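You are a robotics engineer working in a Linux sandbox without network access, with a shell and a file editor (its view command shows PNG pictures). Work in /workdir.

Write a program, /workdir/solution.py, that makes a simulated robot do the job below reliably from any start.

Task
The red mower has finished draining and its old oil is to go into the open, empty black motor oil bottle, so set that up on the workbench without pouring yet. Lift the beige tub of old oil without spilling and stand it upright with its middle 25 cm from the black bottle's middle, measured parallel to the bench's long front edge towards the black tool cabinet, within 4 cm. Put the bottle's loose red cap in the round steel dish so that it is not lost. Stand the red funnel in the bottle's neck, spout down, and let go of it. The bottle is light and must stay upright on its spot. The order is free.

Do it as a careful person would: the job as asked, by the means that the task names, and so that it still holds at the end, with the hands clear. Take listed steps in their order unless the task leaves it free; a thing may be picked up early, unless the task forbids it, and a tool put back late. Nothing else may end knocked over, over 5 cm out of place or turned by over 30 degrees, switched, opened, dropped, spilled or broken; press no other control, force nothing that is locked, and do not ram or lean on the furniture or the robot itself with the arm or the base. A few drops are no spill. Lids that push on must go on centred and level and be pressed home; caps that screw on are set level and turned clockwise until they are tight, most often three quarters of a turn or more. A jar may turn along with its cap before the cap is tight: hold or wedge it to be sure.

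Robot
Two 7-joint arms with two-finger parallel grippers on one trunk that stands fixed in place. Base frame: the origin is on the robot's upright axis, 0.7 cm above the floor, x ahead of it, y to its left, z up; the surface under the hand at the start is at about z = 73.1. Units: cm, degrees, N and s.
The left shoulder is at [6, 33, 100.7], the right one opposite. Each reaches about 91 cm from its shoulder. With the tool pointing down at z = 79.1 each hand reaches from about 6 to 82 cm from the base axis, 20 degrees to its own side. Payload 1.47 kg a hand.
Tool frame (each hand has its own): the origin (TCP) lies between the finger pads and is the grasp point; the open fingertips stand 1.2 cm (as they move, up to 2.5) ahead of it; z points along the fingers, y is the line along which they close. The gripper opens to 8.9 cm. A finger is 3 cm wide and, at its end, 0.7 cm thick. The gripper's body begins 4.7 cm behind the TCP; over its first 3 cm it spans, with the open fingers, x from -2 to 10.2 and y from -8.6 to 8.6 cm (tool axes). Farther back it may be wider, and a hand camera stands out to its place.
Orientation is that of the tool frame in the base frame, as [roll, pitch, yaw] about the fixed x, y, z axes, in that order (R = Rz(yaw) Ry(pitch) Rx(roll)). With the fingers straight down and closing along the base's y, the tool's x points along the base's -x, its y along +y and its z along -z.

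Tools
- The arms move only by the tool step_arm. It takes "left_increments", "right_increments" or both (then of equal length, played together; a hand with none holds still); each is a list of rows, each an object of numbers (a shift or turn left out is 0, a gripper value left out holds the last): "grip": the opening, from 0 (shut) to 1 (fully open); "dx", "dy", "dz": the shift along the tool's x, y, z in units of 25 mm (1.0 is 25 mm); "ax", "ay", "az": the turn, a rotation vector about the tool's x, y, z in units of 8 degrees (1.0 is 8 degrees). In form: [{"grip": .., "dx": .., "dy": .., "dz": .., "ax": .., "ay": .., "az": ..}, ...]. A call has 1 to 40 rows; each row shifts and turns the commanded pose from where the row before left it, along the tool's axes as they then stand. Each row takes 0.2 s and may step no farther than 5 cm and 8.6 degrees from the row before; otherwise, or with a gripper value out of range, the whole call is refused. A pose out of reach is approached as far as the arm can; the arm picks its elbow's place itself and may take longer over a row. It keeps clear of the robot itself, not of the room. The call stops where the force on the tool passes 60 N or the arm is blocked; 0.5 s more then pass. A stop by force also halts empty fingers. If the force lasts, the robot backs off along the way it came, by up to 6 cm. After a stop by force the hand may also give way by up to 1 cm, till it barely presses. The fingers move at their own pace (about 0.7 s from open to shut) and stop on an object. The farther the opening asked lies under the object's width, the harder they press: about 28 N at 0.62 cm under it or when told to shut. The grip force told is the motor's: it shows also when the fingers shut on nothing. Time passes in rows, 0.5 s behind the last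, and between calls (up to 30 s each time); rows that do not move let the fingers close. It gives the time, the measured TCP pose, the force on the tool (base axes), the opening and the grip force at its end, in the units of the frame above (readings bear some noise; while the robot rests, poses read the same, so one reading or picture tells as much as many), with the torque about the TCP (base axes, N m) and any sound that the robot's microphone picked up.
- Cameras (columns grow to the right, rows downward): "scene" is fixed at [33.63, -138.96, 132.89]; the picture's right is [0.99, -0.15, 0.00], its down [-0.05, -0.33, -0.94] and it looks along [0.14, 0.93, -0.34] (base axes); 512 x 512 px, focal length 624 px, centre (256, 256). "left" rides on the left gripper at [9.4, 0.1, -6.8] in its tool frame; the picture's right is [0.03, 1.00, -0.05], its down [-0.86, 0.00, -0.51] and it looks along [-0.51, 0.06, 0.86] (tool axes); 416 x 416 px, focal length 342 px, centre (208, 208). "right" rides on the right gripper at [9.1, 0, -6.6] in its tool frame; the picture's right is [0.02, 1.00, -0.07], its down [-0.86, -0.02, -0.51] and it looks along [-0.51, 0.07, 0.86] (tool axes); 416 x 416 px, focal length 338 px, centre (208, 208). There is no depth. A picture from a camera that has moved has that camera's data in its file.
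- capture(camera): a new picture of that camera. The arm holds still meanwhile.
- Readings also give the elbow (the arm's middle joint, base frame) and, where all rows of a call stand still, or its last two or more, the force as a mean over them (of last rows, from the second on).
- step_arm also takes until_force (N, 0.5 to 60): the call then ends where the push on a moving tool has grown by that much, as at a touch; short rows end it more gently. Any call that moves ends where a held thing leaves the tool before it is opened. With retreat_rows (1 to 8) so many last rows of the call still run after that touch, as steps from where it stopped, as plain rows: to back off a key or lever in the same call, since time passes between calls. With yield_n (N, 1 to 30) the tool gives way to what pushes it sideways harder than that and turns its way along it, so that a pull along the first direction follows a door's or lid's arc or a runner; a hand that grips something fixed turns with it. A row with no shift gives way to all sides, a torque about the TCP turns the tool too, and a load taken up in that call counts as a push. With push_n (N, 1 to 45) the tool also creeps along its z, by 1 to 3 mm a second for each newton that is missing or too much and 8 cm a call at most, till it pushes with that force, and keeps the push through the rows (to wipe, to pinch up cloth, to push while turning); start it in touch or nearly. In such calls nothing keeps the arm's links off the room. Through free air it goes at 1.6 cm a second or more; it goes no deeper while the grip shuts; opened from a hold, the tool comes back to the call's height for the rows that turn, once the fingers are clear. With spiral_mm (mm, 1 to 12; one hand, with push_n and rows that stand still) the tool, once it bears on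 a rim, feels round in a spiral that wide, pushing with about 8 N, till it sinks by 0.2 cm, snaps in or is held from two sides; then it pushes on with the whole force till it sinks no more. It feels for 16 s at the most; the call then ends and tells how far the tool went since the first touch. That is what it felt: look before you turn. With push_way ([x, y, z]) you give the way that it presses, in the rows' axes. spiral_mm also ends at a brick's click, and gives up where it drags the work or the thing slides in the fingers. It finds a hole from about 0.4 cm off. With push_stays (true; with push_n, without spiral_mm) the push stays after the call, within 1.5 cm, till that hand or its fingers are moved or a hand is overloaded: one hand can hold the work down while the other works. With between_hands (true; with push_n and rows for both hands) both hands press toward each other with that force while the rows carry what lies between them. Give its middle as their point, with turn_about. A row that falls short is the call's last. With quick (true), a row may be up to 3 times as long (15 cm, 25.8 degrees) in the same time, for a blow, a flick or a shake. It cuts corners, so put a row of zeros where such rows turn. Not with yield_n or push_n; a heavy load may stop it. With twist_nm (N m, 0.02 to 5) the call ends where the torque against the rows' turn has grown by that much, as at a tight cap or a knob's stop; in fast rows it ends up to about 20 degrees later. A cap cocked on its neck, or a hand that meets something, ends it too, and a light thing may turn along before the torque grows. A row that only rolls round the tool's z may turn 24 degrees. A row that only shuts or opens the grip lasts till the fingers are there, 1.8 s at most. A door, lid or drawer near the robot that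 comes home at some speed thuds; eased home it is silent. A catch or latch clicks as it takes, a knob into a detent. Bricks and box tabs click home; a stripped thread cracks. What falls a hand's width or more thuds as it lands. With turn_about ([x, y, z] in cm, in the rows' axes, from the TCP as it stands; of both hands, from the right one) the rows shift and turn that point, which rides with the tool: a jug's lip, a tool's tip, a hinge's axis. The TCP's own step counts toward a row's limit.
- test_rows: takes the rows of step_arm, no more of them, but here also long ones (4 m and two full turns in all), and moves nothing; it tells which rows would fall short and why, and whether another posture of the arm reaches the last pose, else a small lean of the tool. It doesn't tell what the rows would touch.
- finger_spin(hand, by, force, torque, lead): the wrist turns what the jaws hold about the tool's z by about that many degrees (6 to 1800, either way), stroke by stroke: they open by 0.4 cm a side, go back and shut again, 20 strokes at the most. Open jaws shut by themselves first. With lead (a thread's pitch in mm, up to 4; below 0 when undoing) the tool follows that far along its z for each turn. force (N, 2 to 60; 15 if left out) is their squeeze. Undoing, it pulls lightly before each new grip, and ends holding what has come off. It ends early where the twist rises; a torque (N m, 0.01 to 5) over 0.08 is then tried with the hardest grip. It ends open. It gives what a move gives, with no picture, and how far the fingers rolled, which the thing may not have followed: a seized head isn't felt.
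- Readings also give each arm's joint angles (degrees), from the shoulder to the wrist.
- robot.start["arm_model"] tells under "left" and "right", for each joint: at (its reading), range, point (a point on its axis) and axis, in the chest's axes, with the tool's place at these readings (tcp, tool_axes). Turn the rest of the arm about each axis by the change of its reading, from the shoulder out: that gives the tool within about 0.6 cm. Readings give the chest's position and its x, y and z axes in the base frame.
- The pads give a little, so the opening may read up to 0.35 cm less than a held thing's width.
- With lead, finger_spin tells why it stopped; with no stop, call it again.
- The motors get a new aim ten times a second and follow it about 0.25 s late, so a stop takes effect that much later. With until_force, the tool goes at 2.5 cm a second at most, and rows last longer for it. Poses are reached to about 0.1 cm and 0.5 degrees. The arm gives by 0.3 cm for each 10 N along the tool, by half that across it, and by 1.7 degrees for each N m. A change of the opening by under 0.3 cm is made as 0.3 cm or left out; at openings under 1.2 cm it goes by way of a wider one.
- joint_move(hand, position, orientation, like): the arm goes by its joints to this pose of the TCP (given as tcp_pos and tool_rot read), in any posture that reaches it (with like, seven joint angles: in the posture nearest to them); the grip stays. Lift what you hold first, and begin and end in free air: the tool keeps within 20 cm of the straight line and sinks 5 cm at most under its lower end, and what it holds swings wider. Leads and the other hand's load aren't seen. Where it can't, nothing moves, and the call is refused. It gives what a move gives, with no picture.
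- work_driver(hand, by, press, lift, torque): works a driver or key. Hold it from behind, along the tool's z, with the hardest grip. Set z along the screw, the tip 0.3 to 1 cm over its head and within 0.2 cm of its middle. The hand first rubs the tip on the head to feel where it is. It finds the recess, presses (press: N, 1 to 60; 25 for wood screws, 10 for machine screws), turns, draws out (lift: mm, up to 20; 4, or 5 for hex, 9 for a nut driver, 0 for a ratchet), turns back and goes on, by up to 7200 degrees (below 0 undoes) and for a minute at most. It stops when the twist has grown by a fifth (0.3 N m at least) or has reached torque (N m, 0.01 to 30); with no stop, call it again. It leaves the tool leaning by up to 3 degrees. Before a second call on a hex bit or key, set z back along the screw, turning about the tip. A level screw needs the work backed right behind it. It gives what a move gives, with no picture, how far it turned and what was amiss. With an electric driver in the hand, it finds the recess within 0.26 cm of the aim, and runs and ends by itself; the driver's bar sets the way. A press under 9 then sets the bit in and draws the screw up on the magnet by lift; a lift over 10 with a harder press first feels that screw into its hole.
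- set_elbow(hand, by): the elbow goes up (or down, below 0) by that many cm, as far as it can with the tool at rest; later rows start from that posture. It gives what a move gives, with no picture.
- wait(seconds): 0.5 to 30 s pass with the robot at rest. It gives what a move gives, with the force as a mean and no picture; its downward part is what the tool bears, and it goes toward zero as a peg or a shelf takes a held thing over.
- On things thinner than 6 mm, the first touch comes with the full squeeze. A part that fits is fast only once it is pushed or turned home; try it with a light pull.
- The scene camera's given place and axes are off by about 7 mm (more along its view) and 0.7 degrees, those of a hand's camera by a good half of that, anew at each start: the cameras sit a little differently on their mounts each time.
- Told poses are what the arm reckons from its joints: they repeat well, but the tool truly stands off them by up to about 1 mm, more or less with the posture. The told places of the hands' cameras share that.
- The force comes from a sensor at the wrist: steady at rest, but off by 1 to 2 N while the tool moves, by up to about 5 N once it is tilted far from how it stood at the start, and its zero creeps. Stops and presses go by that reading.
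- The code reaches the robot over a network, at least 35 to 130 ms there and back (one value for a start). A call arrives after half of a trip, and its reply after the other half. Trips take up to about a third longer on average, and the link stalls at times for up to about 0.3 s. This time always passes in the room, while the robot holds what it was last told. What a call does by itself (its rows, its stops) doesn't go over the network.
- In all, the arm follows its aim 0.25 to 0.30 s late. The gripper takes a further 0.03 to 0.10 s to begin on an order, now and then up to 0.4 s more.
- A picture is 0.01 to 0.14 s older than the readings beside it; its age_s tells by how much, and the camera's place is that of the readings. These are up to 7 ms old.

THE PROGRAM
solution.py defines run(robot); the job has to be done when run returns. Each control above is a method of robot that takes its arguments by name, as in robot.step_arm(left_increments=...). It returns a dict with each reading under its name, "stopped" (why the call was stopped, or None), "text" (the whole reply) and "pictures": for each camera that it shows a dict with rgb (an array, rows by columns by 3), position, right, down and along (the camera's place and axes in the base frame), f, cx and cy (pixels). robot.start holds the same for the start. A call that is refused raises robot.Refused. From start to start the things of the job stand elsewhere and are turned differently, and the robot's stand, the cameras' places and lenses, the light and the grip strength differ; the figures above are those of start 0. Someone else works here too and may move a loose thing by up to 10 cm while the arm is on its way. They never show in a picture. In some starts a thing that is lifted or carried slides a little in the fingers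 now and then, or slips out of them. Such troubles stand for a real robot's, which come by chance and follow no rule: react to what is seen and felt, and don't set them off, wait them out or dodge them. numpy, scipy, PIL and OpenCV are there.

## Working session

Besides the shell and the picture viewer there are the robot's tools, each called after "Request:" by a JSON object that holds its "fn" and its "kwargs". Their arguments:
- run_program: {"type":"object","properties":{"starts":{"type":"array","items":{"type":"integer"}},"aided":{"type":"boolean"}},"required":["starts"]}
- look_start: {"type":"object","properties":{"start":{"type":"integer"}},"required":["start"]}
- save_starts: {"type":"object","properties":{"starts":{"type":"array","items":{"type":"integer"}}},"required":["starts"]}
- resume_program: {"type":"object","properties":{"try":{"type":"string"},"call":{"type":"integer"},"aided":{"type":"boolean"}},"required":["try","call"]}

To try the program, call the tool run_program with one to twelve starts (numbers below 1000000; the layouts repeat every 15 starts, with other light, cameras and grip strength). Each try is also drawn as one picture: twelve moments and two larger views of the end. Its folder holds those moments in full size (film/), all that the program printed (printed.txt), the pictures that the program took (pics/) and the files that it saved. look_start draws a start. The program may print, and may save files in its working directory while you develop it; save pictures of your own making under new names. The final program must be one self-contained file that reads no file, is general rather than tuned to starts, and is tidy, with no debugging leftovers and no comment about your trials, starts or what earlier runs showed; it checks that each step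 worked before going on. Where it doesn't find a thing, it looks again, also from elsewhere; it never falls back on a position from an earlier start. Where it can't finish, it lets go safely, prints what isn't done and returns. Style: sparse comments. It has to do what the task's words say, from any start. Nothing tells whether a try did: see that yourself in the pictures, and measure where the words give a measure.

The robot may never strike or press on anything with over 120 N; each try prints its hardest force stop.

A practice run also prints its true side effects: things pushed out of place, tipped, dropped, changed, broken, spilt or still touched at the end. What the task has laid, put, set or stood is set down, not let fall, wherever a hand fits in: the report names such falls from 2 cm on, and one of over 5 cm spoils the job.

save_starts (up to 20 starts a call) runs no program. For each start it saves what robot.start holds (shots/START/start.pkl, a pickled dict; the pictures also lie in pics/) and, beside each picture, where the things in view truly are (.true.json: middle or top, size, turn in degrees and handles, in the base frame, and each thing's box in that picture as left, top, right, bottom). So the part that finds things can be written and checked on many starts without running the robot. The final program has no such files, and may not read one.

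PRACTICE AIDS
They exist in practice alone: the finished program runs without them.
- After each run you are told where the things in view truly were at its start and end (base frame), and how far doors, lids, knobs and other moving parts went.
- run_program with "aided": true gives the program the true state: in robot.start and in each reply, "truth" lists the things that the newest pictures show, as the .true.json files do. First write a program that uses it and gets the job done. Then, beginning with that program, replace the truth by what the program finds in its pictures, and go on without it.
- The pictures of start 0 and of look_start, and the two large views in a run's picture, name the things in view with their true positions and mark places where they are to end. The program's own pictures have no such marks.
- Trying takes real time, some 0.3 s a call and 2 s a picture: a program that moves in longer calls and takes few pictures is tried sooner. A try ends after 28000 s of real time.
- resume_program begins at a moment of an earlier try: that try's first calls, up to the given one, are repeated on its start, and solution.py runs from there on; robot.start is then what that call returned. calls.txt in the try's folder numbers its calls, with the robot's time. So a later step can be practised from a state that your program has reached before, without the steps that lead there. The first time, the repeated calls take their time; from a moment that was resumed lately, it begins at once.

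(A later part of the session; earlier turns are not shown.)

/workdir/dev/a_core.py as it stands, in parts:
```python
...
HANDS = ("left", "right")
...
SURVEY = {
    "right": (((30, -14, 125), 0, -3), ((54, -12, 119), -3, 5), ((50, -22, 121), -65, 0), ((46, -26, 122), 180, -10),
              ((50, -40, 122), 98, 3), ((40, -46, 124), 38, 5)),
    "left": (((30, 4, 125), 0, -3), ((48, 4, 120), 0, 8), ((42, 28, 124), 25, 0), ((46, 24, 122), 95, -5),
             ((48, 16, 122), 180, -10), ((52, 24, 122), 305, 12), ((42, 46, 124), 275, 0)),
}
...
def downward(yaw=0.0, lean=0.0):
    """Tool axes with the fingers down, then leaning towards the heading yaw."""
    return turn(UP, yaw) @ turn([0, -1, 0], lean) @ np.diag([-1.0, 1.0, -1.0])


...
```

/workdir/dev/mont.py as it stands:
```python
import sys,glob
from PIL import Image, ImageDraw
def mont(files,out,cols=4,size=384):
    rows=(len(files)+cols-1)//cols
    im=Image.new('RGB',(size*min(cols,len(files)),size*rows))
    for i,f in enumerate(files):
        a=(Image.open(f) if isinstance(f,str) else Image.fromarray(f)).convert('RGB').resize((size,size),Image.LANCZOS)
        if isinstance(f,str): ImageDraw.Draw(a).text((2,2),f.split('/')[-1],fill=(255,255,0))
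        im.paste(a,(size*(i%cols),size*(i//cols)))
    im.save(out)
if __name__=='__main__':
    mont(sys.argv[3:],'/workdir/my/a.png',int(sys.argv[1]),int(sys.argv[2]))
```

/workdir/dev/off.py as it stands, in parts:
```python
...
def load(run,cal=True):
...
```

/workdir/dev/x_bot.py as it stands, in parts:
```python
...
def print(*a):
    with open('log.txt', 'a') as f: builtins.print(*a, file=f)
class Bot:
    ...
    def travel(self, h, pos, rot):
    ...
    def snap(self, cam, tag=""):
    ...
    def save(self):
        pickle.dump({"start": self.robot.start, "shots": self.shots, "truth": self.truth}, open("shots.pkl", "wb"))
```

```bash
cd /workdir && cat dev/d_room.py dev/off.py dev/x_bot.py dev/x_exp2.py
```

```text
# ---------------------------------------------------------------- obstacles

def hand_spheres(opening):
    half, tip = opening / 2, fingertip(opening)
    finger = np.array([[-0.75, half + 0.4, tip - 0.75, 0.8], [0.75, half + 0.4, tip - 0.75, 0.8],
                       [0, half + 0.9, tip - 2.6, 1.5], [0, half + 1.8, -2.6, 2.1], [0, half / 2 + 3.8, -5.6, 2.5],
                       [0, 3, -10, 3.5]])
    body = [[9.3, 0, -7.6, 2.4], [6, 0, -10.3, 1.8], [-5.8, 0, -11.5, 2.8],
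            [0, 0, -15, 4.6], [0, 0, -20, 4.6], [0, 0, -25, 5.0]]
    return np.vstack([finger, finger * [1, -1, 1, 1], body])


def placed(spheres, pose):
    return np.c_[pose[0] + spheres[:, :3] @ pose[1].T, spheres[:, 3]]


def sphere_gaps(spheres, others):
    return (cdist(spheres[:, :3], others[:, :3]) - others[:, 3]).min(1) - spheres[:, 3]


class Room:
    """The bench, the job's things on it and a height map of everything else."""

    def __init__(self, views, bench, things):
        self.bench, self.things = bench, things
        self.broad = broad_side(views, things["neck"]) if things["neck"] else bench.rightward
        self.heights = self.carve(views)
        self.field = ndimage.distance_transform_edt(np.arange(50) >= self.heights[..., None]) - 0.7

    def spheres(self, name):
        thing = self.things[name]
        return bottle_spheres(thing, self.broad) if name == "neck" else thing.spheres()

    def carve(self, views):
        """Each column is solid up to where some views look through it onto bare wood."""
        grid = self.bench.grid(0, 1.0)
        voxels = grid[:, :, None] + np.arange(0.5, 29)[:, None] * UP
        hulls = [t.rings(t.cover) for t in self.things.values() if t and t.cover]
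        if self.things["neck"]:
            hulls.append(np.vstack([s[:3] + s[3] * corners(*[(-1, 1)] * 3) for s in self.spheres("neck")]))
        bare, foreign = np.zeros((2,) + voxels.shape[:-1], np.int16)
        for view in views:
            pixels = np.moveaxis(np.indices(view.clear.shape)[::-1], 0, -1).astype(float)
            telling = view.clear * self.bench.holds(view.onto(pixels, self.bench.z), 0.5)
            for hull in hulls:
                view.fill(telling, hull, 0)
            votes = sample(np.dstack([telling * view.bare, telling * (1 - view.bare)]), view.project(voxels)) > 0.5
            bare += votes[..., 0]
            foreign += votes[..., 1]
        solid = np.logical_and.accumulate(bare < np.where(foreign > 2, 2, 1), axis=2)
        heights = solid.sum(2) * ((solid * foreign).max(2) >= 2)
        heights[sum(v.sees(grid).astype(int) for v in views) < 2] = 26
        heights = np.minimum(heights, solid.sum(2)).astype(np.uint8) * self.bench.holds(grid, 0.5)
        for hull in hulls:
            cv2.fillConvexPoly(heights, cv2.convexHull(np.round(hull[:, 1::-1] - AREA[0, ::-1]).astype(np.int32)), 0)
        heights = ndimage.grey_opening(heights, 2)
        return heights * (heights > 1)

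    def gaps(self, spheres, ignore=(), extra=None):
        """Free distance round each sphere, the bench top itself left aside."""
        centres, radii = spheres[:, :3], spheres[:, 3]
        cells = (centres - np.r_[AREA[0], self.bench.z + 0.5]).T
        gaps = ndimage.map_coordinates(self.field, cells, order=1, mode="nearest") - radii
        size = self.things["neck"].scale if self.things["neck"] else 0.95
        overhang = np.maximum(MOWER_DEPTH * size - self.bench.depth(centres), self.bench.z + MOWER_HEIGHT - centres[:, 2])
        gaps = np.minimum(gaps, overhang - radii)
        others = [self.spheres(name) for name, thing in self.things.items() if thing and name not in ignore]
        others += [] if extra is None else [extra]
        return np.minimum(gaps, sphere_gaps(spheres, np.vstack(others))) if others else gaps
import glob,pickle,time,sys,os
for f in sorted(glob.glob('/workdir/dev/[a-h]_*.py')): exec(compile(open(f).read(),f,'exec'))
from mont import mont
np.set_printoptions(precision=2,suppress=True,linewidth=200)
RUNS=['006_start0']+[f'007_start{s}' for s in (1,2,3,4,5,6,7,9,10,12)]
def load(run,cal=True):
    D=pickle.load(open(f'/workdir/runs/{run}/shots.pkl','rb'))
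    mounts={h:Camera(h) for h in HANDS}
    cf=f'/workdir/my/cal_{run}.pkl'; z=None
    if cal and os.path.exists(cf): mounts,z=pickle.load(open(cf,'rb'))
    V=[];T={}
    for s in D['shots']:
        h=s['camera']
        for x in s.get('truth') or []:
            if x['name']=='lid' and x['size'][0]>5: continue
            T[x['name']]=x
        if h=='scene': continue
        v=View(s,mounts[h],s['poses'][h],s['opening'][h]); v.tag=s['tag']; v.truth=dict(T); v.all=s.get('truth'); V.append(v)
    return V,mounts,z
def tagged(V,*t): return [v for v in V if v.tag in t]

import pickle, time, builtins, warnings
warnings.simplefilter('ignore')
def print(*a):
    with open('log.txt', 'a') as f: builtins.print(*a, file=f)
class Bot:
    def __init__(self, robot):
        self.robot = robot
        self.state = robot.start
        self.shots = []
        self.truth = {}
        self.note(robot.start)
        self.chain = {h: Chain(robot.start, h) for h in HANDS}
    def note(self, r):
        self.state = r
        t = r.get("truth")
        if t:
            if isinstance(t, dict): t = t["things"]
            for x in t:
                if x["name"] == "lid" and x["size"][0] > 5: continue
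                self.truth[x["name"]] = x
        return r
    def pose(self, hand):
        return (np.array(self.state[hand + "_tcp_pos"], float),
                Rotation.from_euler("xyz", self.state[hand + "_tool_rot"], degrees=True).as_matrix())
    def rows(self, hand, path, step=4.0, swivel=8.0, gentle=False):
        p = self.pose(hand)
        return as_rows(route([p] + [(np.asarray(a, float), b) for a, b in path], step, swivel, gentle))
    def test(self, hand, path):
        r = self.robot.test_rows(**{hand + "_increments": self.rows(hand, path, 15, 25)})
        if r["text"] != "every row is in reach": print("TEST", r["text"][:400])
        return r["text"] == "every row is in reach"
    def move(self, paths, step=4.0, swivel=8.0, gentle=False, **kw):
        rows = {h: self.rows(h, p, step, swivel, gentle) for h, p in paths.items()}
        n = max(map(len, rows.values()))
        for h in rows: rows[h] += [{"dx": 0.0}] * (n - len(rows[h]))
        for i in range(0, n, 40):
            r = self.note(self.robot.step_arm(**{h + "_increments": v[i:i + 40] for h, v in rows.items()}, **kw))
            extra = {k: v for k, v in r.items() if k not in self.robot.start and "allow a turn" not in k}
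            if extra: print("EXTRA", extra)
            if r["stopped"]:
                print("stopped", r["stopped"]); break
        for h in paths:
            p, R = self.pose(h)
            print("move", h, np.round(p, 2), "err", np.round(p - paths[h][-1][0], 2), np.round(np.degrees(rotvec(R.T @ paths[h][-1][1])), 1), r[h + "_joint angles"], r[h + "_force"], r[h+"_opening"], r["time_s"])
        return r
    def travel(self, h, pos, rot):
        pos = np.asarray(pos, float)
        q = self.chain[h].posture(pos, rot)
        if q is None:
            print("NO POSTURE", h, pos); return False
        t0 = self.state["time_s"]
        try:
            r = self.note(self.robot.joint_move(hand=h, position=pos.tolist(), orientation=Rotation.from_matrix(rot).as_euler("xyz", degrees=True).tolist(), like=q.tolist()))
        except self.robot.Refused as e:
            print("REFUSED", h, pos, e); return False
        extra = {k: v for k, v in r.items() if k not in self.robot.start and "allow a turn" not in k}
        if extra or r["stopped"]: print("EXTRA", extra, r["stopped"])
        p, R = self.pose(h)
        print("trav", h, np.round(p, 1), "err", np.round(p - pos, 2), np.round(np.degrees(rotvec(R.T @ rot)), 1), "dq", np.round(r[h + "_joint angles"] - q), r[h + "_force"], r[h + "_opening"], round(r["time_s"] - t0, 1))
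        return True
    def grip(self, hand, g):
        r = self.note(self.robot.step_arm(**{hand + "_increments": [{"grip": g}]}))
        print("grip", hand, g, r[hand + "_opening"], r[hand + "_grip_force"], r["left_force"], r["right_force"], r["stopped"])
        return r
    def snap(self, cam, tag=""):
        r = self.robot.capture(camera=cam)
        t = r.get("truth")
        if "left_tcp_pos" in r: self.note(r)
        else:
            s = self.state; self.note(r); self.state = s
        pic = dict(r["pictures"][cam]); pic["camera"] = cam; pic["tag"] = tag; pic["truth"] = t
        pic["poses"] = {h: self.pose(h) for h in HANDS}
        pic["opening"] = {h: self.state[h + "_opening"] for h in HANDS}
        self.shots.append(pic)
        return r
    def save(self):
        pickle.dump({"start": self.robot.start, "shots": self.shots, "truth": self.truth}, open("shots.pkl", "wb"))

SURVEY = [((32, 15, 120), 0, -5), ((50, 15, 114), 0, -5), ((46, 20, 116), 90, -5), ((44, 18, 118), 180, -15),
          ((48, 30, 114), 270, 0), ((36, 40, 120), 325, -10)]
def brief(x): return x["centre"], x["tilt"], x["foot_top_z"]
def funnel(b):
    f = b.truth["funnel"]
    z0, top = f["foot_top_z"]
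    c = np.array(f["centre"]) - heading(f["yaw"]) * (f["size"][0] - f["size"][1]) / 2
    c[2] = z0
    return c, f["size"][2], f["size"][1] / 2
def do_funnel(b):
    for _ in range(2):
        c, H, RR = funnel(b); z0 = c[2]
        R = downward(bearing(c - b.chain["right"].shoulder) + 100)
        b.travel("right", c + UP * (H + 20), R)
        b.snap("right", "funnel0")
        b.move({"right": [(c + UP * (H + 5), R)]})
        b.snap("right", "funnel1")
        if np.linalg.norm(funnel(b)[0] - c) < 0.5: break
        print("MOVED funnel")
    b.move({"right": [(c + UP * (H - 1.0), R)]})
    b.snap("right", "funnel2")
    b.grip("right", 0)
    b.move({"right": [(c + UP * (H + 26), R)]})
    M = np.array([50, -16, z0 + 36.]); psi = 65; a = -heading(psi)
    tab = R.T @ heading(b.truth["funnel"]["yaw"])
    u = heading(psi + 90) * np.cos(0.35) + UP * np.sin(0.35)
    RH = max([frame(-a, np.cross(-a, UP)) @ turn(UP, k) for k in (3, 30, 60, 90)], key=lambda r: min(80, angle(r @ tab, u)))
    print("tab apart", angle(RH @ tab, u))
    b.travel("right", M + a * (H - 1), RH)
    b.snap("right", "held")
    p, r = b.pose("right")
    a = -r[:, 2]; mouth = p - a * (H - 1.0)
    u = heading(psi + 90) * np.cos(0.35) + UP * np.sin(0.35)
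    L0 = frame(a * .84 - u * .54, u)
    g = mouth + u * (RR - 0.1) + a * 0.3
    b.travel("left", g - L0[:, 2] * 10, L0)
    b.snap("left", "held"); b.snap("scene", "held"); print(brief(b.truth["funnel"]))
    b.grip("left", 0.4)
    b.move({"left": [(g - L0[:, 2] * 0.3, L0)]}, step=2)
    b.snap("left", "hand1")
    b.grip("left", 0)
    b.snap("left", "hand2"); print(brief(b.truth["funnel"]))
    b.grip("right", 0.6)
    b.move({"right": [(p + a * 8, r)]}, step=2)
    b.snap("left", "hand3"); b.snap("right", "hand3"); print(brief(b.truth["funnel"]))
    lp, lr = b.pose("left")
    tip_t, a_t = lr.T @ (mouth + a * H - lp), lr.T @ a
    bt = b.truth["motor oil bottle"]
    neck = np.array(bt["centre"]); neck[2] = bt["foot_top_z"][1]
    w = heading(bearing(neck - b.chain["left"].shoulder))
    L1 = frame(-UP, -w) @ frame(a, u).T @ lr
    b.grip("right", 1)
    b.travel("right", [40, -42, z0 + 40], downward(80))
    b.travel("left", neck + UP * 7 - L1 @ tip_t, L1)
    look = downward(70, 35)
    b.travel("right", neck + UP * 2 - look @ (np.array([9.2, 0, -6.7]) + 30 * np.array([-0.51, 0.06, 0.86])), look)
    b.snap("left", "over"); b.snap("right", "over"); b.snap("scene", "over"); print(brief(b.truth["funnel"]))
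    b.move({"left": [(neck + UP * 1 - L1 @ tip_t, L1)]}, step=2)
    b.snap("left", "over2"); b.snap("right", "over2")
    b.move({"left": [(neck - UP * 7 - L1 @ tip_t, L1)]}, step=0.3, until_force=1.5)
    print("depth", neck[2] - (b.pose("left")[0] + L1 @ tip_t)[2])
    b.snap("left", "in"); b.snap("right", "in"); print(brief(b.truth["funnel"]), brief(b.truth["motor oil bottle"]))
    b.grip("left", 0.35)
    lp, lr = b.pose("left")
    b.move({"left": [(lp - lr[:, 2] * 8, lr)]}, step=1.5)
    b.snap("left", "done"); b.snap("right", "done"); b.snap("scene", "done"); print(brief(b.truth["funnel"]), brief(b.truth["motor oil bottle"]))
    b.grip("left", 1)
    b.travel("left", [36, 35, z0 + 42], downward(60))
def do_tub(b):
    h = "right"
    for _ in range(2):
        t = b.truth["plastic tub"]; z0, top = t["foot_top_z"]
        c = np.array(t["centre"]); c[2] = top
        rad = t["size"][1] / 2 - 0.4
        base = bearing(c - b.chain[h].shoulder)
        u = -heading(base + 35)
        for lean in (0, 10, 20, 30):
            R = frame(-UP - 0.08 * u, -u)
            R = R @ turn([0, 1, 0], lean * np.sign(R[:, 0] @ heading(base)))
            g = c + u * rad
            if b.chain[h].posture(g + UP * 14, R) is not None: break
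        print("lean", lean, R[:, 0])
        b.travel(h, g + UP * 24 - heading(base) * 12, R)
        b.snap(h, "tub0")
        b.move({h: [(g + UP * 13, R), (g + UP * 7, R)]})
        b.snap(h, "tub1")
        if np.linalg.norm(np.array(b.truth["plastic tub"]["centre"]) - t["centre"]) < 0.5: break
        print("MOVED tub")
    b.grip(h, 0.4)
    b.move({h: [(g + UP * 0.0, R)]}, step=1.5)
    b.snap(h, "tub2")
    b.grip(h, 0)
    b.snap(h, "tub3")
    b.move({h: [(g + UP * 5, R)]}, step=1, gentle=True)
    b.snap(h, "tub4"); b.snap("scene", "tub4"); print(brief(b.truth["plastic tub"]), b.state[h + "_moment"])
    goal = np.array(b.truth["motor oil bottle"]["centre"]) + 25 * heading(b.truth["workbench top"]["yaw"]); goal[2] = top
    b.move({h: [(goal + u * rad + UP * 5, R)]}, step=2, gentle=True)
    b.snap(h, "tub5"); print(brief(b.truth["plastic tub"]))
    b.move({h: [(goal + u * rad - UP * 0.5, R)]}, step=0.4, until_force=6)
    b.snap(h, "tub6"); print(brief(b.truth["plastic tub"]))
    b.grip(h, 0.4)
    b.move({h: [(goal + u * rad + UP * 14, R)]}, step=2)
    b.grip(h, 1)
    b.snap(h, "tub7"); print(brief(b.truth["plastic tub"]), goal)
    b.travel(h, [36, -35, z0 + 42], downward(60))
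def do_cap(b):
    h = "left"
    for _ in range(2):
        t = b.truth["lid"]; z0, top = t["foot_top_z"]
        c = np.array(t["centre"]); c[2] = z0
        R = downward(20)
        b.travel(h, c + UP * 28, R)
        b.snap(h, "cap0")
        b.move({h: [(c + UP * 8, R)]})
        b.snap(h, "cap1")
        if np.linalg.norm(np.array(b.truth["lid"]["centre"]) - t["centre"]) < 0.5: break
        print("MOVED cap")
    b.move({h: [(c + UP * 2.9, R)]}, step=1.5)
    b.snap(h, "cap2")
    b.grip(h, 0)
    b.move({h: [(c + UP * 12, R)]}, step=2)
    b.snap(h, "cap3"); print(brief(b.truth["lid"]))
    for _ in range(2):
        d = np.array(b.truth["steel parts dish"]["centre"]); d[2] = z0
        R = downward(max(20, bearing(d - b.chain[h].shoulder) + 25))
        b.move({h: [(d + UP * 12, R)]})
        b.snap(h, "dish")
        if np.linalg.norm(np.array(b.truth["steel parts dish"]["centre"])[:2] - d[:2]) < 0.5: break
        print("MOVED dish")
    b.move({h: [(d + UP * 5, R)]}, step=2)
    b.move({h: [(d + UP * 2.4, R)]}, step=0.2, until_force=2)
    print(brief(b.truth["lid"]))
    b.grip(h, 0.65)
    b.move({h: [(d + UP * 16, R)]}, step=3)
    b.grip(h, 1)
    b.snap(h, "dish2"); print(brief(b.truth["lid"]))
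def run(robot):
    b = Bot(robot)
    try:
        for p, yaw, lean in SURVEY:
            for h in HANDS:
                b.travel(h, np.array(p) * [1, SIDE[h], 1], downward(yaw * SIDE[h], lean))
            for h in HANDS: b.snap(h, "survey")
        b.snap("scene", "survey")
        do_funnel(b)
        print('TUB'); do_tub(b)
        print('CAP'); do_cap(b)
    finally:
        b.save()
```

```bash
cd /workdir && python3 -c "
import pickle,glob
for s in range(20):
    try: d=pickle.load(open(f'shots/{s}/start.pkl','rb'))
    except Exception as e: print(s,e); continue
    print(s,d['left_tcp_pos'],d['right_tcp_pos'])
"; cat dev/t4.py dev/t5.py dev/t6.py dev/t7.py dev/t2.py dev/mont.py; ls runs; du -sh runs
```

```text
0 [31.97, 2.5, 113.9] [42.14, -47.53, 116.96]
1 [38.38, 7.77, 120.22] [31.12, -23.72, 122.27]
2 [37.55, 11.0, 123.25] [32.65, -21.63, 122.92]
3 [38.69, 6.36, 120.16] [33.99, -19.39, 124.83]
4 [38.42, 7.61, 117.5] [32.29, -22.31, 126.79]
5 [35.9, 15.61, 125.27] [37.02, -12.78, 120.9]
6 [30.22, 10.75, 129.02] [35.51, -16.48, 119.61]
7 [37.18, 12.38, 121.27] [35.82, -16.01, 122.51]
8 [37.94, 9.77, 118.25] [32.3, -22.06, 125.69]
9 [31.41, 6.2, 126.21] [29.55, -25.64, 117.33]
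10 [37.69, 10.6, 119.82] [32.55, -21.79, 121.58]
11 [30.34, 10.29, 129.41] [36.87, -13.26, 122.24]
12 [36.36, 14.61, 124.38] [36.1, -15.05, 119.15]
13 [35.99, 15.41, 122.86] [29.49, -12.52, 128.84]
14 [29.7, 11.92, 127.8] [32.24, -22.28, 125.31]
15 [31.79, 3.46, 113.91] [35.23, -39.87, 116.31]
16 [31.86, 3.62, 115.57] [29.34, -25.88, 122.79]
17 [30.77, 8.85, 124.97] [32.56, -21.75, 125.56]
18 [38.4, 7.73, 120.13] [25.22, -19.86, 131.32]
19 [31.39, 6.55, 124.13] [34.83, -17.88, 122.58]
from off import *
def ftrue(f):
    c=np.array(f['centre'])-heading(f['yaw'])*(f['size'][0]-f['size'][1])/2; c[2]=f['foot_top_z'][0]; return c
def top(t): return np.r_[t['centre'][:2],t['foot_top_z'][1]]
FIND=[('funnel',find_funnel,ftrue,lambda t:t['size'][1]/11.2),('lid',find_cap,lambda t:np.array(t['centre']),lambda t:t['size'][1]/3.84),('plastic tub',find_tub,top,lambda t:t['size'][2]/8.7),('steel parts dish',find_dish,top,lambda t:t['size'][0]/14.6),('motor oil bottle',find_neck,top,lambda t:t['size'][2]/21.7)]
if __name__=='__main__':
  for run in RUNS:
    V,m,z=load(run); S=tagged(V,'survey'); T=S[-1].truth
    B=Bench(S,z); w=T['workbench top']
    print(run[4:],'yaw',round(bearing(B.rightward),2)-w['yaw'],'front %.1f'%(B.depth(np.array(w['top']))-w['size'][1]/2),'end %.1f'%(np.array(w['top'])@B.rightward-B.end-w['size'][0]/2),end=' | ')
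    for n,fn,tr,sc in FIND:
        t=time.process_time(); o=fn(S,B); t=time.process_time()-t
        print(n[-3:],None if o is None else '%s %.2f s%.2f'%(np.round((o.origin-tr(T[n]))*10).astype(int),o.scale/sc(T[n]),o.support),'%.1fs'%t,end=' | ')
    print()
from t4 import *
def crop(v,c,r,img=None,n=170,sol=()):
    uv=v.project(c); px=v.f/np.linalg.norm(c-v.placed()[0])*r
    k=n/(2*px); M=np.array([[k,0,n/2-k*uv[0]],[0,k,n/2-k*uv[1]]])
    img=(np.clip(v.rgb/255,0,1)**0.55*255) if img is None else img
    o=np.ascontiguousarray(np.clip(cv2.warpAffine(img,M,(n,n)),0,255).astype(np.uint8))
    if o.ndim==2: o=np.dstack([o]*3)
    for s in sol:
        for p in v.project(s.outline(v)[0])[::2]: cv2.circle(o,tuple(np.round(M@np.r_[p,1]).astype(int).tolist()),0,(0,255,0),-1)
    return o
def show(rows):
    from PIL import Image
    rows=[np.hstack(r) for r in rows]; w=max(r.shape[1] for r in rows)
    Image.fromarray(np.vstack([np.pad(r,((0,0),(0,w-r.shape[1]),(0,0))) for r in rows])).save('../my/a.png')
if __name__=='__main__':
  rows=[]
  for run in (RUNS[0],RUNS[2]):
    V,m,z=load(run); S=tagged(V,'survey','over'); T=S[0].truth|S[5].truth
    n=top(T['motor oil bottle'])
    rows.append([crop(v,n,4,sol=[Neck(n)]) for v in S if v.sees(n)][-8:])
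  V,m,z=load(RUNS[1]); S=tagged(V,'survey'); n=top(S[-1].truth['plastic tub'])
  W=[v for v in S if v.sees(n)][:4]
  rows.append([crop(v,n,10) for v in W]+[crop(v,n,10,(v.beige-1.5)*170) for v in W])
  r=[]
  for run in (RUNS[2],RUNS[3],RUNS[8]):
    V,m,z=load(run); S=tagged(V,'survey')
    r.append(np.dstack([(agreement(S,'wood',level_grid(z,0.4))*255).astype(np.uint8)]*3))
  rows.append(r); show(rows)
  for run in RUNS:
    V,m,z=load(run); S=tagged(V,'survey'); B=Bench(S,z); n=top(S[-1].truth['plastic tub'])
    oil = band_mean(agreement(S, "black", B.grid(6.5, 0.3)), 0, 3, 0.3)
    s,t=find_rim(S,B,Tub,lambda g:ramp(oil,.1,.4),(0.92, 0.98, 1.04, 1.1),None); print(run[4:],'%.2f'%s,t.origin-n,sum(v.sees(n) for v in S),end='; ')
from t5 import *
SURVEY = {
    "left": (((30, 15, 123), 0, -5), ((50, 16, 121), 5, 5), ((46, 16, 119), 90, -5), ((46, 18, 119), 180, -10),
             ((50, 34, 120), 262, 5), ((52, 24, 121), 305, 12)),
    "right": (((30, -15, 123), 0, -5), ((55, -16, 119), -5, 5), ((52, -16, 117), -75, -5), ((46, -24, 119), 180, -10),
              ((50, -40, 120), 98, 0), ((44, -44, 122), 32, 0)),
}
st=pickle.load(open('../shots/0/start.pkl','rb')); C={h:Chain(st,h) for h in HANDS}
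V=[]
for h in HANDS:
    for p,yaw,lean in SURVEY[h]:
        p=np.array(p,float);R=downward(yaw,lean); print(h,np.round(C[h].posture(p,R)) if C[h].posture(p,R) is not None else None)
        V.append(View(dict(rgb=np.zeros((416,416,3)),position=p+R@[9.2,0,-6.7],right=R@[0,1,0],down=R@[-.86,0,-.51],along=R@[-.51,0,.86],f=420,cx=208,cy=208),Camera(h),(p,R),8.9))
r=[]
for hh in (0,9,21):
    g=level_grid(78+hh,0.4); n=sum(v.sees(g).astype(int) for v in V)
    im=cv2.applyColorMap(np.clip(n*36,0,255).astype(np.uint8),cv2.COLORMAP_TURBO)[...,::-1].copy()
    im[30::50,::3]=255; im[::3,30::50]=255; r.append(im)
show([r])
for run in RUNS[:8]:
    V,m,z=load(run); W=tagged(V,'tub0','tub1')+tagged(V,'survey'); t=W[0].truth['plastic tub']; n=top(t)
    o=Tub(n,UP,1.04).fitted(W,(1,1,1,0,0.1),(1,.8,.5,.4,.3)); print(o.origin-n,o.scale*7,t['size'],o.support)
from t5 import *
def mapimg(S,R):
    g=level_grid(R.bench.z,0.4)
    im=np.dstack([sum(v.sees(g)*sample(v.colour[...,c],v.project(g)) for v in S) for c in range(3)])/np.maximum(1,sum(v.sees(g)*1 for v in S))[...,None]
    h=cv2.resize(R.heights,im.shape[1::-1],interpolation=cv2.INTER_NEAREST)
    col=cv2.applyColorMap((h*8).astype(np.uint8),cv2.COLORMAP_TURBO)[...,::-1]
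    return np.clip(np.where(h[...,None]>0,col,im*1.2),0,255).astype(np.uint8)
if __name__=='__main__':
  ims=[]
  for run in RUNS:
    V,m,z=load(run); S=tagged(V,'survey'); T=S[-1].truth; B=Bench(S,z)
    th=dict(funnel=find_funnel(S,B),cap=find_cap(S,B),dish=find_dish(S,B),tub=Tub(top(T['plastic tub']),UP,T['plastic tub']['size'][2]/8.7),neck=Neck(top(T['motor oil bottle'])-1.2*UP,UP,1.02))
    t=time.process_time(); R=Room(S,B,th); print('%.1f'%(time.process_time()-t),round(bearing(R.broad)),end='; ')
    ims.append(mapimg(S,R))
  show([ims[i:i+4] for i in (0,4,8)])
from off import *
for run in RUNS:
    V,m,_=load(run,False); S=tagged(V,'survey')
    z=calibrate(S,m)
    print(run[4:],'dz %.2f'%(z-S[-1].truth['workbench top']['top'][2]),m['left'].gain,m['right'].gain)
    pickle.dump((m,z),open(f'/workdir/my/cal_{run}.pkl','wb'))
import sys,glob
from PIL import Image, ImageDraw
def mont(files,out,cols=4,size=384):
    rows=(len(files)+cols-1)//cols
    im=Image.new('RGB',(size*min(cols,len(files)),size*rows))
    for i,f in enumerate(files):
        a=(Image.open(f) if isinstance(f,str) else Image.fromarray(f)).convert('RGB').resize((size,size),Image.LANCZOS)
        if isinstance(f,str): ImageDraw.Draw(a).text((2,2),f.split('/')[-1],fill=(255,255,0))
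        im.paste(a,(size*(i%cols),size*(i//cols)))
    im.save(out)
if __name__=='__main__':
    mont(sys.argv[3:],'/workdir/my/a.png',int(sys.argv[1]),int(sys.argv[2]))
003_start0
004_start0
005_start0
006_start0
007_start1
007_start10
007_start12
007_start2
007_start3
007_start4
007_start5
007_start6
007_start7
007_start9
561M	runs
```

View /workdir/start0/pics/000_scene.png

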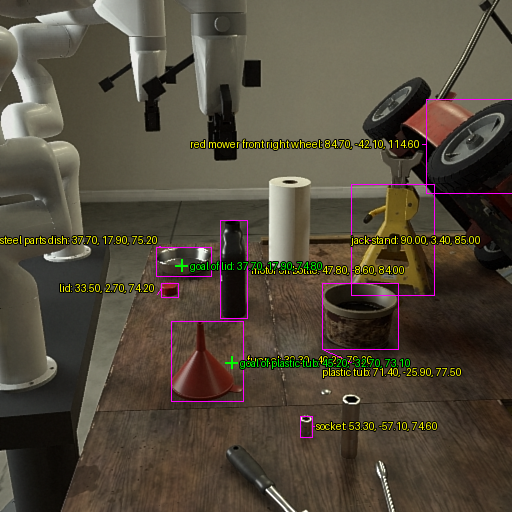

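```bash
cd /workdir && cat > dev/x_exp3.py <<'EOF'

def run(robot):
    b = Bot(robot)
    try:
        p, yaw, lean = SURVEY["right"][-1]
        b.travel("right", p, downward(yaw, lean))
        for h in HANDS:
            for p, yaw, lean in SURVEY[h]:
                b.travel(h, p, downward(yaw, lean))
                b.snap(h, "survey")
        b.snap("scene", "survey")
    finally:
        b.save()
EOF
cat dev/a_core.py dev/x_bot.py dev/x_exp3.py > solution.py
```

```text
(no output)
```

Request:
{"fn": "run_program", "kwargs": {"starts": [0,1,2,3,4,5,6,7], "aided": true}}

```text
start 0: the program ran to its end; ended at 36 s after 28 calls; force stops 0; side effects: none; picture: runs/008_start0/film.png
truly, at the start (base frame, cm): funnel middle [39.3, -40.2, 79.2], turned -25.0 degrees; motor oil bottle middle [47.8, -8.6, 84.0], turned -96.0 degrees; jack stand middle [90.0, 3.4, 85.0], turned -116.0 degrees; lid middle [33.5, 2.7, 74.2], turned -97.0 degrees; steel parts dish middle [37.7, 17.9, 75.2], turned 158.0 degrees; plastic tub middle [71.4, -25.9, 77.5], turned -112.0 degrees; workbench top top [55.2, -38.5, 73.1], turned -96.0 degrees; red mower front right wheel middle [84.7, -42.1, 114.6], turned to -0.0 degrees (shut 0.0, open 360.0); socket middle [53.3, -57.1, 74.6], turned -49.0 degrees
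truly, at the end (base frame, cm): funnel middle [39.3, -40.2, 79.2], turned -25.0 degrees; motor oil bottle middle [47.8, -8.6, 84.0], turned -96.0 degrees; jack stand middle [90.0, 3.4, 85.0], turned -116.0 degrees; lid middle [33.5, 2.7, 74.2], turned -97.0 degrees; steel parts dish middle [37.7, 17.9, 75.2], turned 158.0 degrees; plastic tub middle [71.4, -25.9, 77.5], turned -112.0 degrees; workbench top top [55.2, -38.5, 73.1], turned -96.0 degrees
truly, parts that move: red mower front right wheel turns from 0 (shut) to 360 (open) degrees: -0 at the start, -0 to -0 on the way, -0 at the end; red mower rear right wheel turns from 0 (shut) to 360 (open) degrees: -0 at the start, -0 to -0 on the way, -0 at the end

start 1: the program ran to its end; ended at 36 s after 28 calls; force stops 0; side effects: none; picture: runs/008_start1/film.png
truly, at the start (base frame, cm): funnel middle [34.0, -33.4, 80.8], turned 150.0 degrees; motor oil bottle middle [44.3, -1.1, 85.6], turned -93.0 degrees; jack stand middle [88.5, 12.2, 86.6], turned -113.0 degrees; lid middle [31.8, 6.0, 75.8], turned -98.0 degrees; steel parts dish middle [32.4, 32.3, 76.7], turned 113.0 degrees; plastic tub middle [71.0, -20.1, 78.9], turned -109.0 degrees; workbench top top [55.8, -31.8, 74.7], turned -93.0 degrees
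truly, at the end (base frame, cm): funnel middle [34.0, -33.4, 80.8], turned 150.0 degrees; motor oil bottle middle [44.3, -1.1, 85.6], turned -93.0 degrees; jack stand middle [88.5, 12.2, 86.6], turned -113.0 degrees; lid middle [31.8, 6.0, 75.8], turned -98.0 degrees; steel parts dish middle [32.4, 32.3, 76.7], turned 113.0 degrees; plastic tub middle [71.0, -20.1, 78.9], turned -109.0 degrees; workbench top top [55.8, -31.8, 74.7], turned -93.0 degrees; paint can middle [29.6, -57.8, 82.4], turned -132.0 degrees
truly, parts that move: red mower rear right wheel turns from 0 (shut) to 360 (open) degrees: -0 at the start, -0 to -0 on the way, -0 at the end; red mower front right wheel turns from 0 (shut) to 360 (open) degrees: -0 at the start, -0 to -0 on the way, -0 at the end

start 2: the program ran to its end; ended at 39 s after 28 calls; force stops 0; side effects: none; picture: runs/008_start2/film.png
truly, at the start (base frame, cm): funnel middle [28.9, -18.9, 84.4], turned 90.0 degrees; motor oil bottle middle [65.8, 1.9, 89.5], turned -92.0 degrees; jack stand middle [91.4, 16.9, 90.6], turned -112.0 degrees; lid middle [31.4, 10.0, 79.1], turned -90.0 degrees; steel parts dish middle [39.6, 33.4, 80.2], turned -166.0 degrees; plastic tub middle [73.2, -16.2, 82.7], turned -104.0 degrees; workbench top top [57.7, -29.8, 78.0], turned -92.0 degrees
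truly, at the end (base frame, cm): funnel middle [28.9, -18.9, 84.4], turned 90.0 degrees; motor oil bottle middle [65.8, 1.9, 89.5], turned -92.0 degrees; jack stand middle [91.4, 16.9, 90.6], turned -112.0 degrees; lid middle [31.4, 10.0, 79.1], turned -90.0 degrees; steel parts dish middle [39.6, 33.4, 80.2], turned -166.0 degrees; plastic tub middle [73.2, -16.2, 82.7], turned -104.0 degrees; workbench top top [57.7, -29.8, 78.0], turned -92.0 degrees; paint can middle [62.2, 35.1, 86.4], turned -68.0 degrees
truly, parts that move: red mower rear right wheel turns from 0 (shut) to 360 (open) degrees: -0 at the start, -0 to -0 on the way, -0 at the end; jack stand post slides from 0 (shut) to 136 (open) mm: 26.7 at the start, 26.7 to 26.7 on the way, 26.7 at the end; red mower front right wheel turns from 0 (shut) to 360 (open) degrees: -0 at the start, -0 to -0 on the way, -0 at the end

start 3: the program ran to its end; ended at 39 s after 28 calls; force stops 0; side effects: none; picture: runs/008_start3/film.png
truly, at the start (base frame, cm): funnel middle [45.2, -22.8, 84.7], turned -176.0 degrees; motor oil bottle middle [71.2, -3.6, 89.7], turned -94.0 degrees; jack stand middle [90.6, 12.4, 90.8], turned -114.0 degrees; lid middle [30.6, 8.8, 79.5], turned -96.0 degrees; steel parts dish middle [37.3, 20.8, 80.5], turned 104.0 degrees; plastic tub middle [71.8, -19.9, 82.9], turned -106.0 degrees; workbench top top [56.0, -33.0, 78.3], turned -94.0 degrees; lid middle [56.3, -9.3, 93.9], turned -6.0 degrees; chain lube can middle [56.3, -9.3, 86.6], turned -6.0 degrees
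truly, at the end (base frame, cm): funnel middle [45.2, -22.8, 84.7], turned -176.0 degrees; motor oil bottle middle [71.2, -3.6, 89.7], turned -94.0 degrees; jack stand middle [90.6, 12.4, 90.8], turned -114.0 degrees; lid middle [30.6, 8.8, 79.5], turned -96.0 degrees; steel parts dish middle [37.3, 20.8, 80.5], turned 104.0 degrees; plastic tub middle [71.8, -19.9, 82.9], turned -106.0 degrees; workbench top top [56.0, -33.0, 78.3], turned -94.0 degrees
truly, parts that move: red mower rear right wheel turns from 0 (shut) to 360 (open) degrees: -0 at the start, -0 to -0 on the way, -0 at the end; red mower front right wheel turns from 0 (shut) to 360 (open) degrees: -0 at the start, -0 to -0 on the way, -0 at the end

start 4: the program ran to its end; ended at 39 s after 28 calls; force stops 0; side effects: none; picture: runs/008_start4/film.png
truly, at the start (base frame, cm): funnel middle [34.4, -17.5, 79.8], turned -167.0 degrees; motor oil bottle middle [42.6, -2.0, 84.6], turned -89.0 degrees; jack stand middle [85.5, 15.7, 85.6], turned -109.0 degrees; lid middle [28.8, 7.4, 74.7], turned -86.0 degrees; steel parts dish middle [51.9, 30.8, 75.7], turned -135.0 degrees; plastic tub middle [71.2, -16.5, 77.9], turned -107.0 degrees; workbench top top [55.7, -30.3, 73.7], turned -89.0 degrees; lid middle [62.2, -0.3, 90.5], turned 9.0 degrees; spray can middle [62.2, -0.3, 82.4], turned 9.0 degrees
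truly, at the end (base frame, cm): funnel middle [34.4, -17.5, 79.8], turned -167.0 degrees; motor oil bottle middle [42.6, -2.0, 84.6], turned -89.0 degrees; jack stand middle [85.5, 15.7, 85.6], turned -109.0 degrees; lid middle [28.8, 7.4, 74.7], turned -86.0 degrees; steel parts dish middle [51.9, 30.8, 75.7], turned -135.0 degrees; plastic tub middle [71.2, -16.5, 77.9], turned -107.0 degrees; workbench top top [55.7, -30.3, 73.7], turned -89.0 degrees; paint can middle [35.1, -48.6, 81.4], turned -137.0 degrees
truly, parts that move: red mower rear right wheel turns from 0 (shut) to 360 (open) degrees: -0 at the start, -0 to -0 on the way, -0 at the end; jack stand post slides from 0 (shut) to 129 (open) mm: 25.4 at the start, 25.4 to 25.4 on the way, 25.4 at the end; jack stand release lever turns from 0 (shut) to 48 (open) degrees: -0 at the start, -0 to -0 on the way, -0 at the end; red mower front right wheel turns from 0 (shut) to 360 (open) degrees: -0 at the start, -0 to -0 on the way, -0 at the end

start 5: the program ran to its end; ended at 36 s after 28 calls; force stops 0; side effects: none; picture: runs/008_start5/film.png
truly, at the start (base frame, cm): funnel middle [52.2, -11.2, 81.1], turned 135.0 degrees; motor oil bottle middle [45.7, 6.0, 85.9], turned -87.0 degrees; jack stand middle [85.3, 23.5, 87.0], turned -107.0 degrees; lid middle [30.1, 12.1, 76.1], turned -85.0 degrees; steel parts dish middle [41.1, 44.7, 77.1], turned -165.0 degrees; plastic tub middle [70.8, -10.6, 79.4], turned -101.0 degrees; workbench top top [57.6, -23.8, 75.0], turned -87.0 degrees
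truly, at the end (base frame, cm): funnel middle [52.2, -11.2, 81.1], turned 135.0 degrees; motor oil bottle middle [45.7, 6.0, 85.9], turned -87.0 degrees; jack stand middle [85.3, 23.5, 87.0], turned -107.0 degrees; lid middle [30.1, 12.1, 76.1], turned -85.0 degrees; steel parts dish middle [41.1, 44.7, 77.1], turned -165.0 degrees; plastic tub middle [70.8, -10.6, 79.4], turned -101.0 degrees; workbench top top [57.6, -23.8, 75.0], turned -87.0 degrees
truly, parts that move: red mower rear right wheel turns from 0 (shut) to 360 (open) degrees: -0 at the start, -0 to -0 on the way, -0 at the end; jack stand post slides from 0 (shut) to 129 (open) mm: 25.4 at the start, 25.4 to 25.4 on the way, 25.4 at the end; jack stand release lever turns from 0 (shut) to 48 (open) degrees: -0 at the start, -0 to -0 on the way, -0 at the end

start 6: the program ran to its end; ended at 39 s after 28 calls; force stops 0; side effects: none; picture: runs/008_start6/film.png
truly, at the start (base frame, cm): funnel middle [48.8, -27.8, 84.1], turned 84.0 degrees; motor oil bottle middle [56.2, 8.7, 89.1], turned -84.0 degrees; jack stand middle [86.4, 27.9, 90.2], turned -104.0 degrees; lid middle [28.5, 13.9, 78.8], turned -87.0 degrees; steel parts dish middle [29.6, 34.3, 79.8], turned -47.0 degrees; plastic tub middle [72.3, -7.8, 82.1], turned -93.0 degrees; workbench top top [59.9, -23.0, 77.7], turned -84.0 degrees
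truly, at the end (base frame, cm): funnel middle [48.8, -27.8, 84.1], turned 84.0 degrees; motor oil bottle middle [56.2, 8.7, 89.1], turned -84.0 degrees; jack stand middle [86.4, 27.9, 90.2], turned -104.0 degrees; lid middle [28.5, 13.9, 78.8], turned -87.0 degrees; steel parts dish middle [29.6, 34.3, 79.8], turned -47.0 degrees; plastic tub middle [72.3, -7.8, 82.1], turned -93.0 degrees; workbench top top [59.9, -23.0, 77.7], turned -84.0 degrees; kitchen roll middle [52.1, 39.8, 89.4], turned 5.0 degrees; red mower rear right wheel middle [85.2, 34.6, 121.4], turned to -0.0 degrees (shut 0.0, open 360.0)
truly, parts that move: red mower rear right wheel turns from 0 (shut) to 360 (open) degrees: -0 at the start, -0 to -0 on the way, -0 at the end; jack stand post slides from 0 (shut) to 135 (open) mm: 26.6 at the start, 26.6 to 26.6 on the way, 26.6 at the end; jack stand release lever turns from 0 (shut) to 48 (open) degrees: -0 at the start, -0 to -0 on the way, -0 at the end; red mower front right wheel turns from 0 (shut) to 360 (open) degrees: -0 at the start, -0 to -0 on the way, -0 at the end

start 7: the program ran to its end; ended at 37 s after 28 calls; force stops 0; side effects: none; picture: runs/008_start7/film.png
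truly, at the start (base frame, cm): funnel middle [29.7, -17.1, 79.4], turned 158.0 degrees; motor oil bottle middle [61.9, 2.0, 84.2], turned -94.0 degrees; jack stand middle [89.9, 16.4, 85.3], turned -114.0 degrees; lid middle [32.5, 11.6, 74.4], turned -99.0 degrees; steel parts dish middle [48.2, 36.2, 75.4], turned -134.0 degrees; plastic tub middle [71.8, -14.5, 77.6], turned -106.0 degrees; workbench top top [56.7, -27.0, 73.3], turned -94.0 degrees
truly, at the end (base frame, cm): funnel middle [29.7, -17.1, 79.4], turned 158.0 degrees; motor oil bottle middle [61.9, 2.0, 84.2], turned -94.0 degrees; jack stand middle [89.9, 16.4, 85.3], turned -114.0 degrees; lid middle [32.5, 11.6, 74.4], turned -99.0 degrees; steel parts dish middle [48.2, 36.2, 75.4], turned -134.0 degrees; plastic tub middle [71.8, -14.5, 77.6], turned -106.0 degrees; workbench top top [56.7, -27.0, 73.3], turned -94.0 degrees
truly, parts that move: red mower rear right wheel turns from 0 (shut) to 360 (open) degrees: -0 at the start, -0 to -0 on the way, -0 at the end; red mower front right wheel turns from 0 (shut) to 360 (open) degrees: -0 at the start, -0 to -0 on the way, -0 at the end
```

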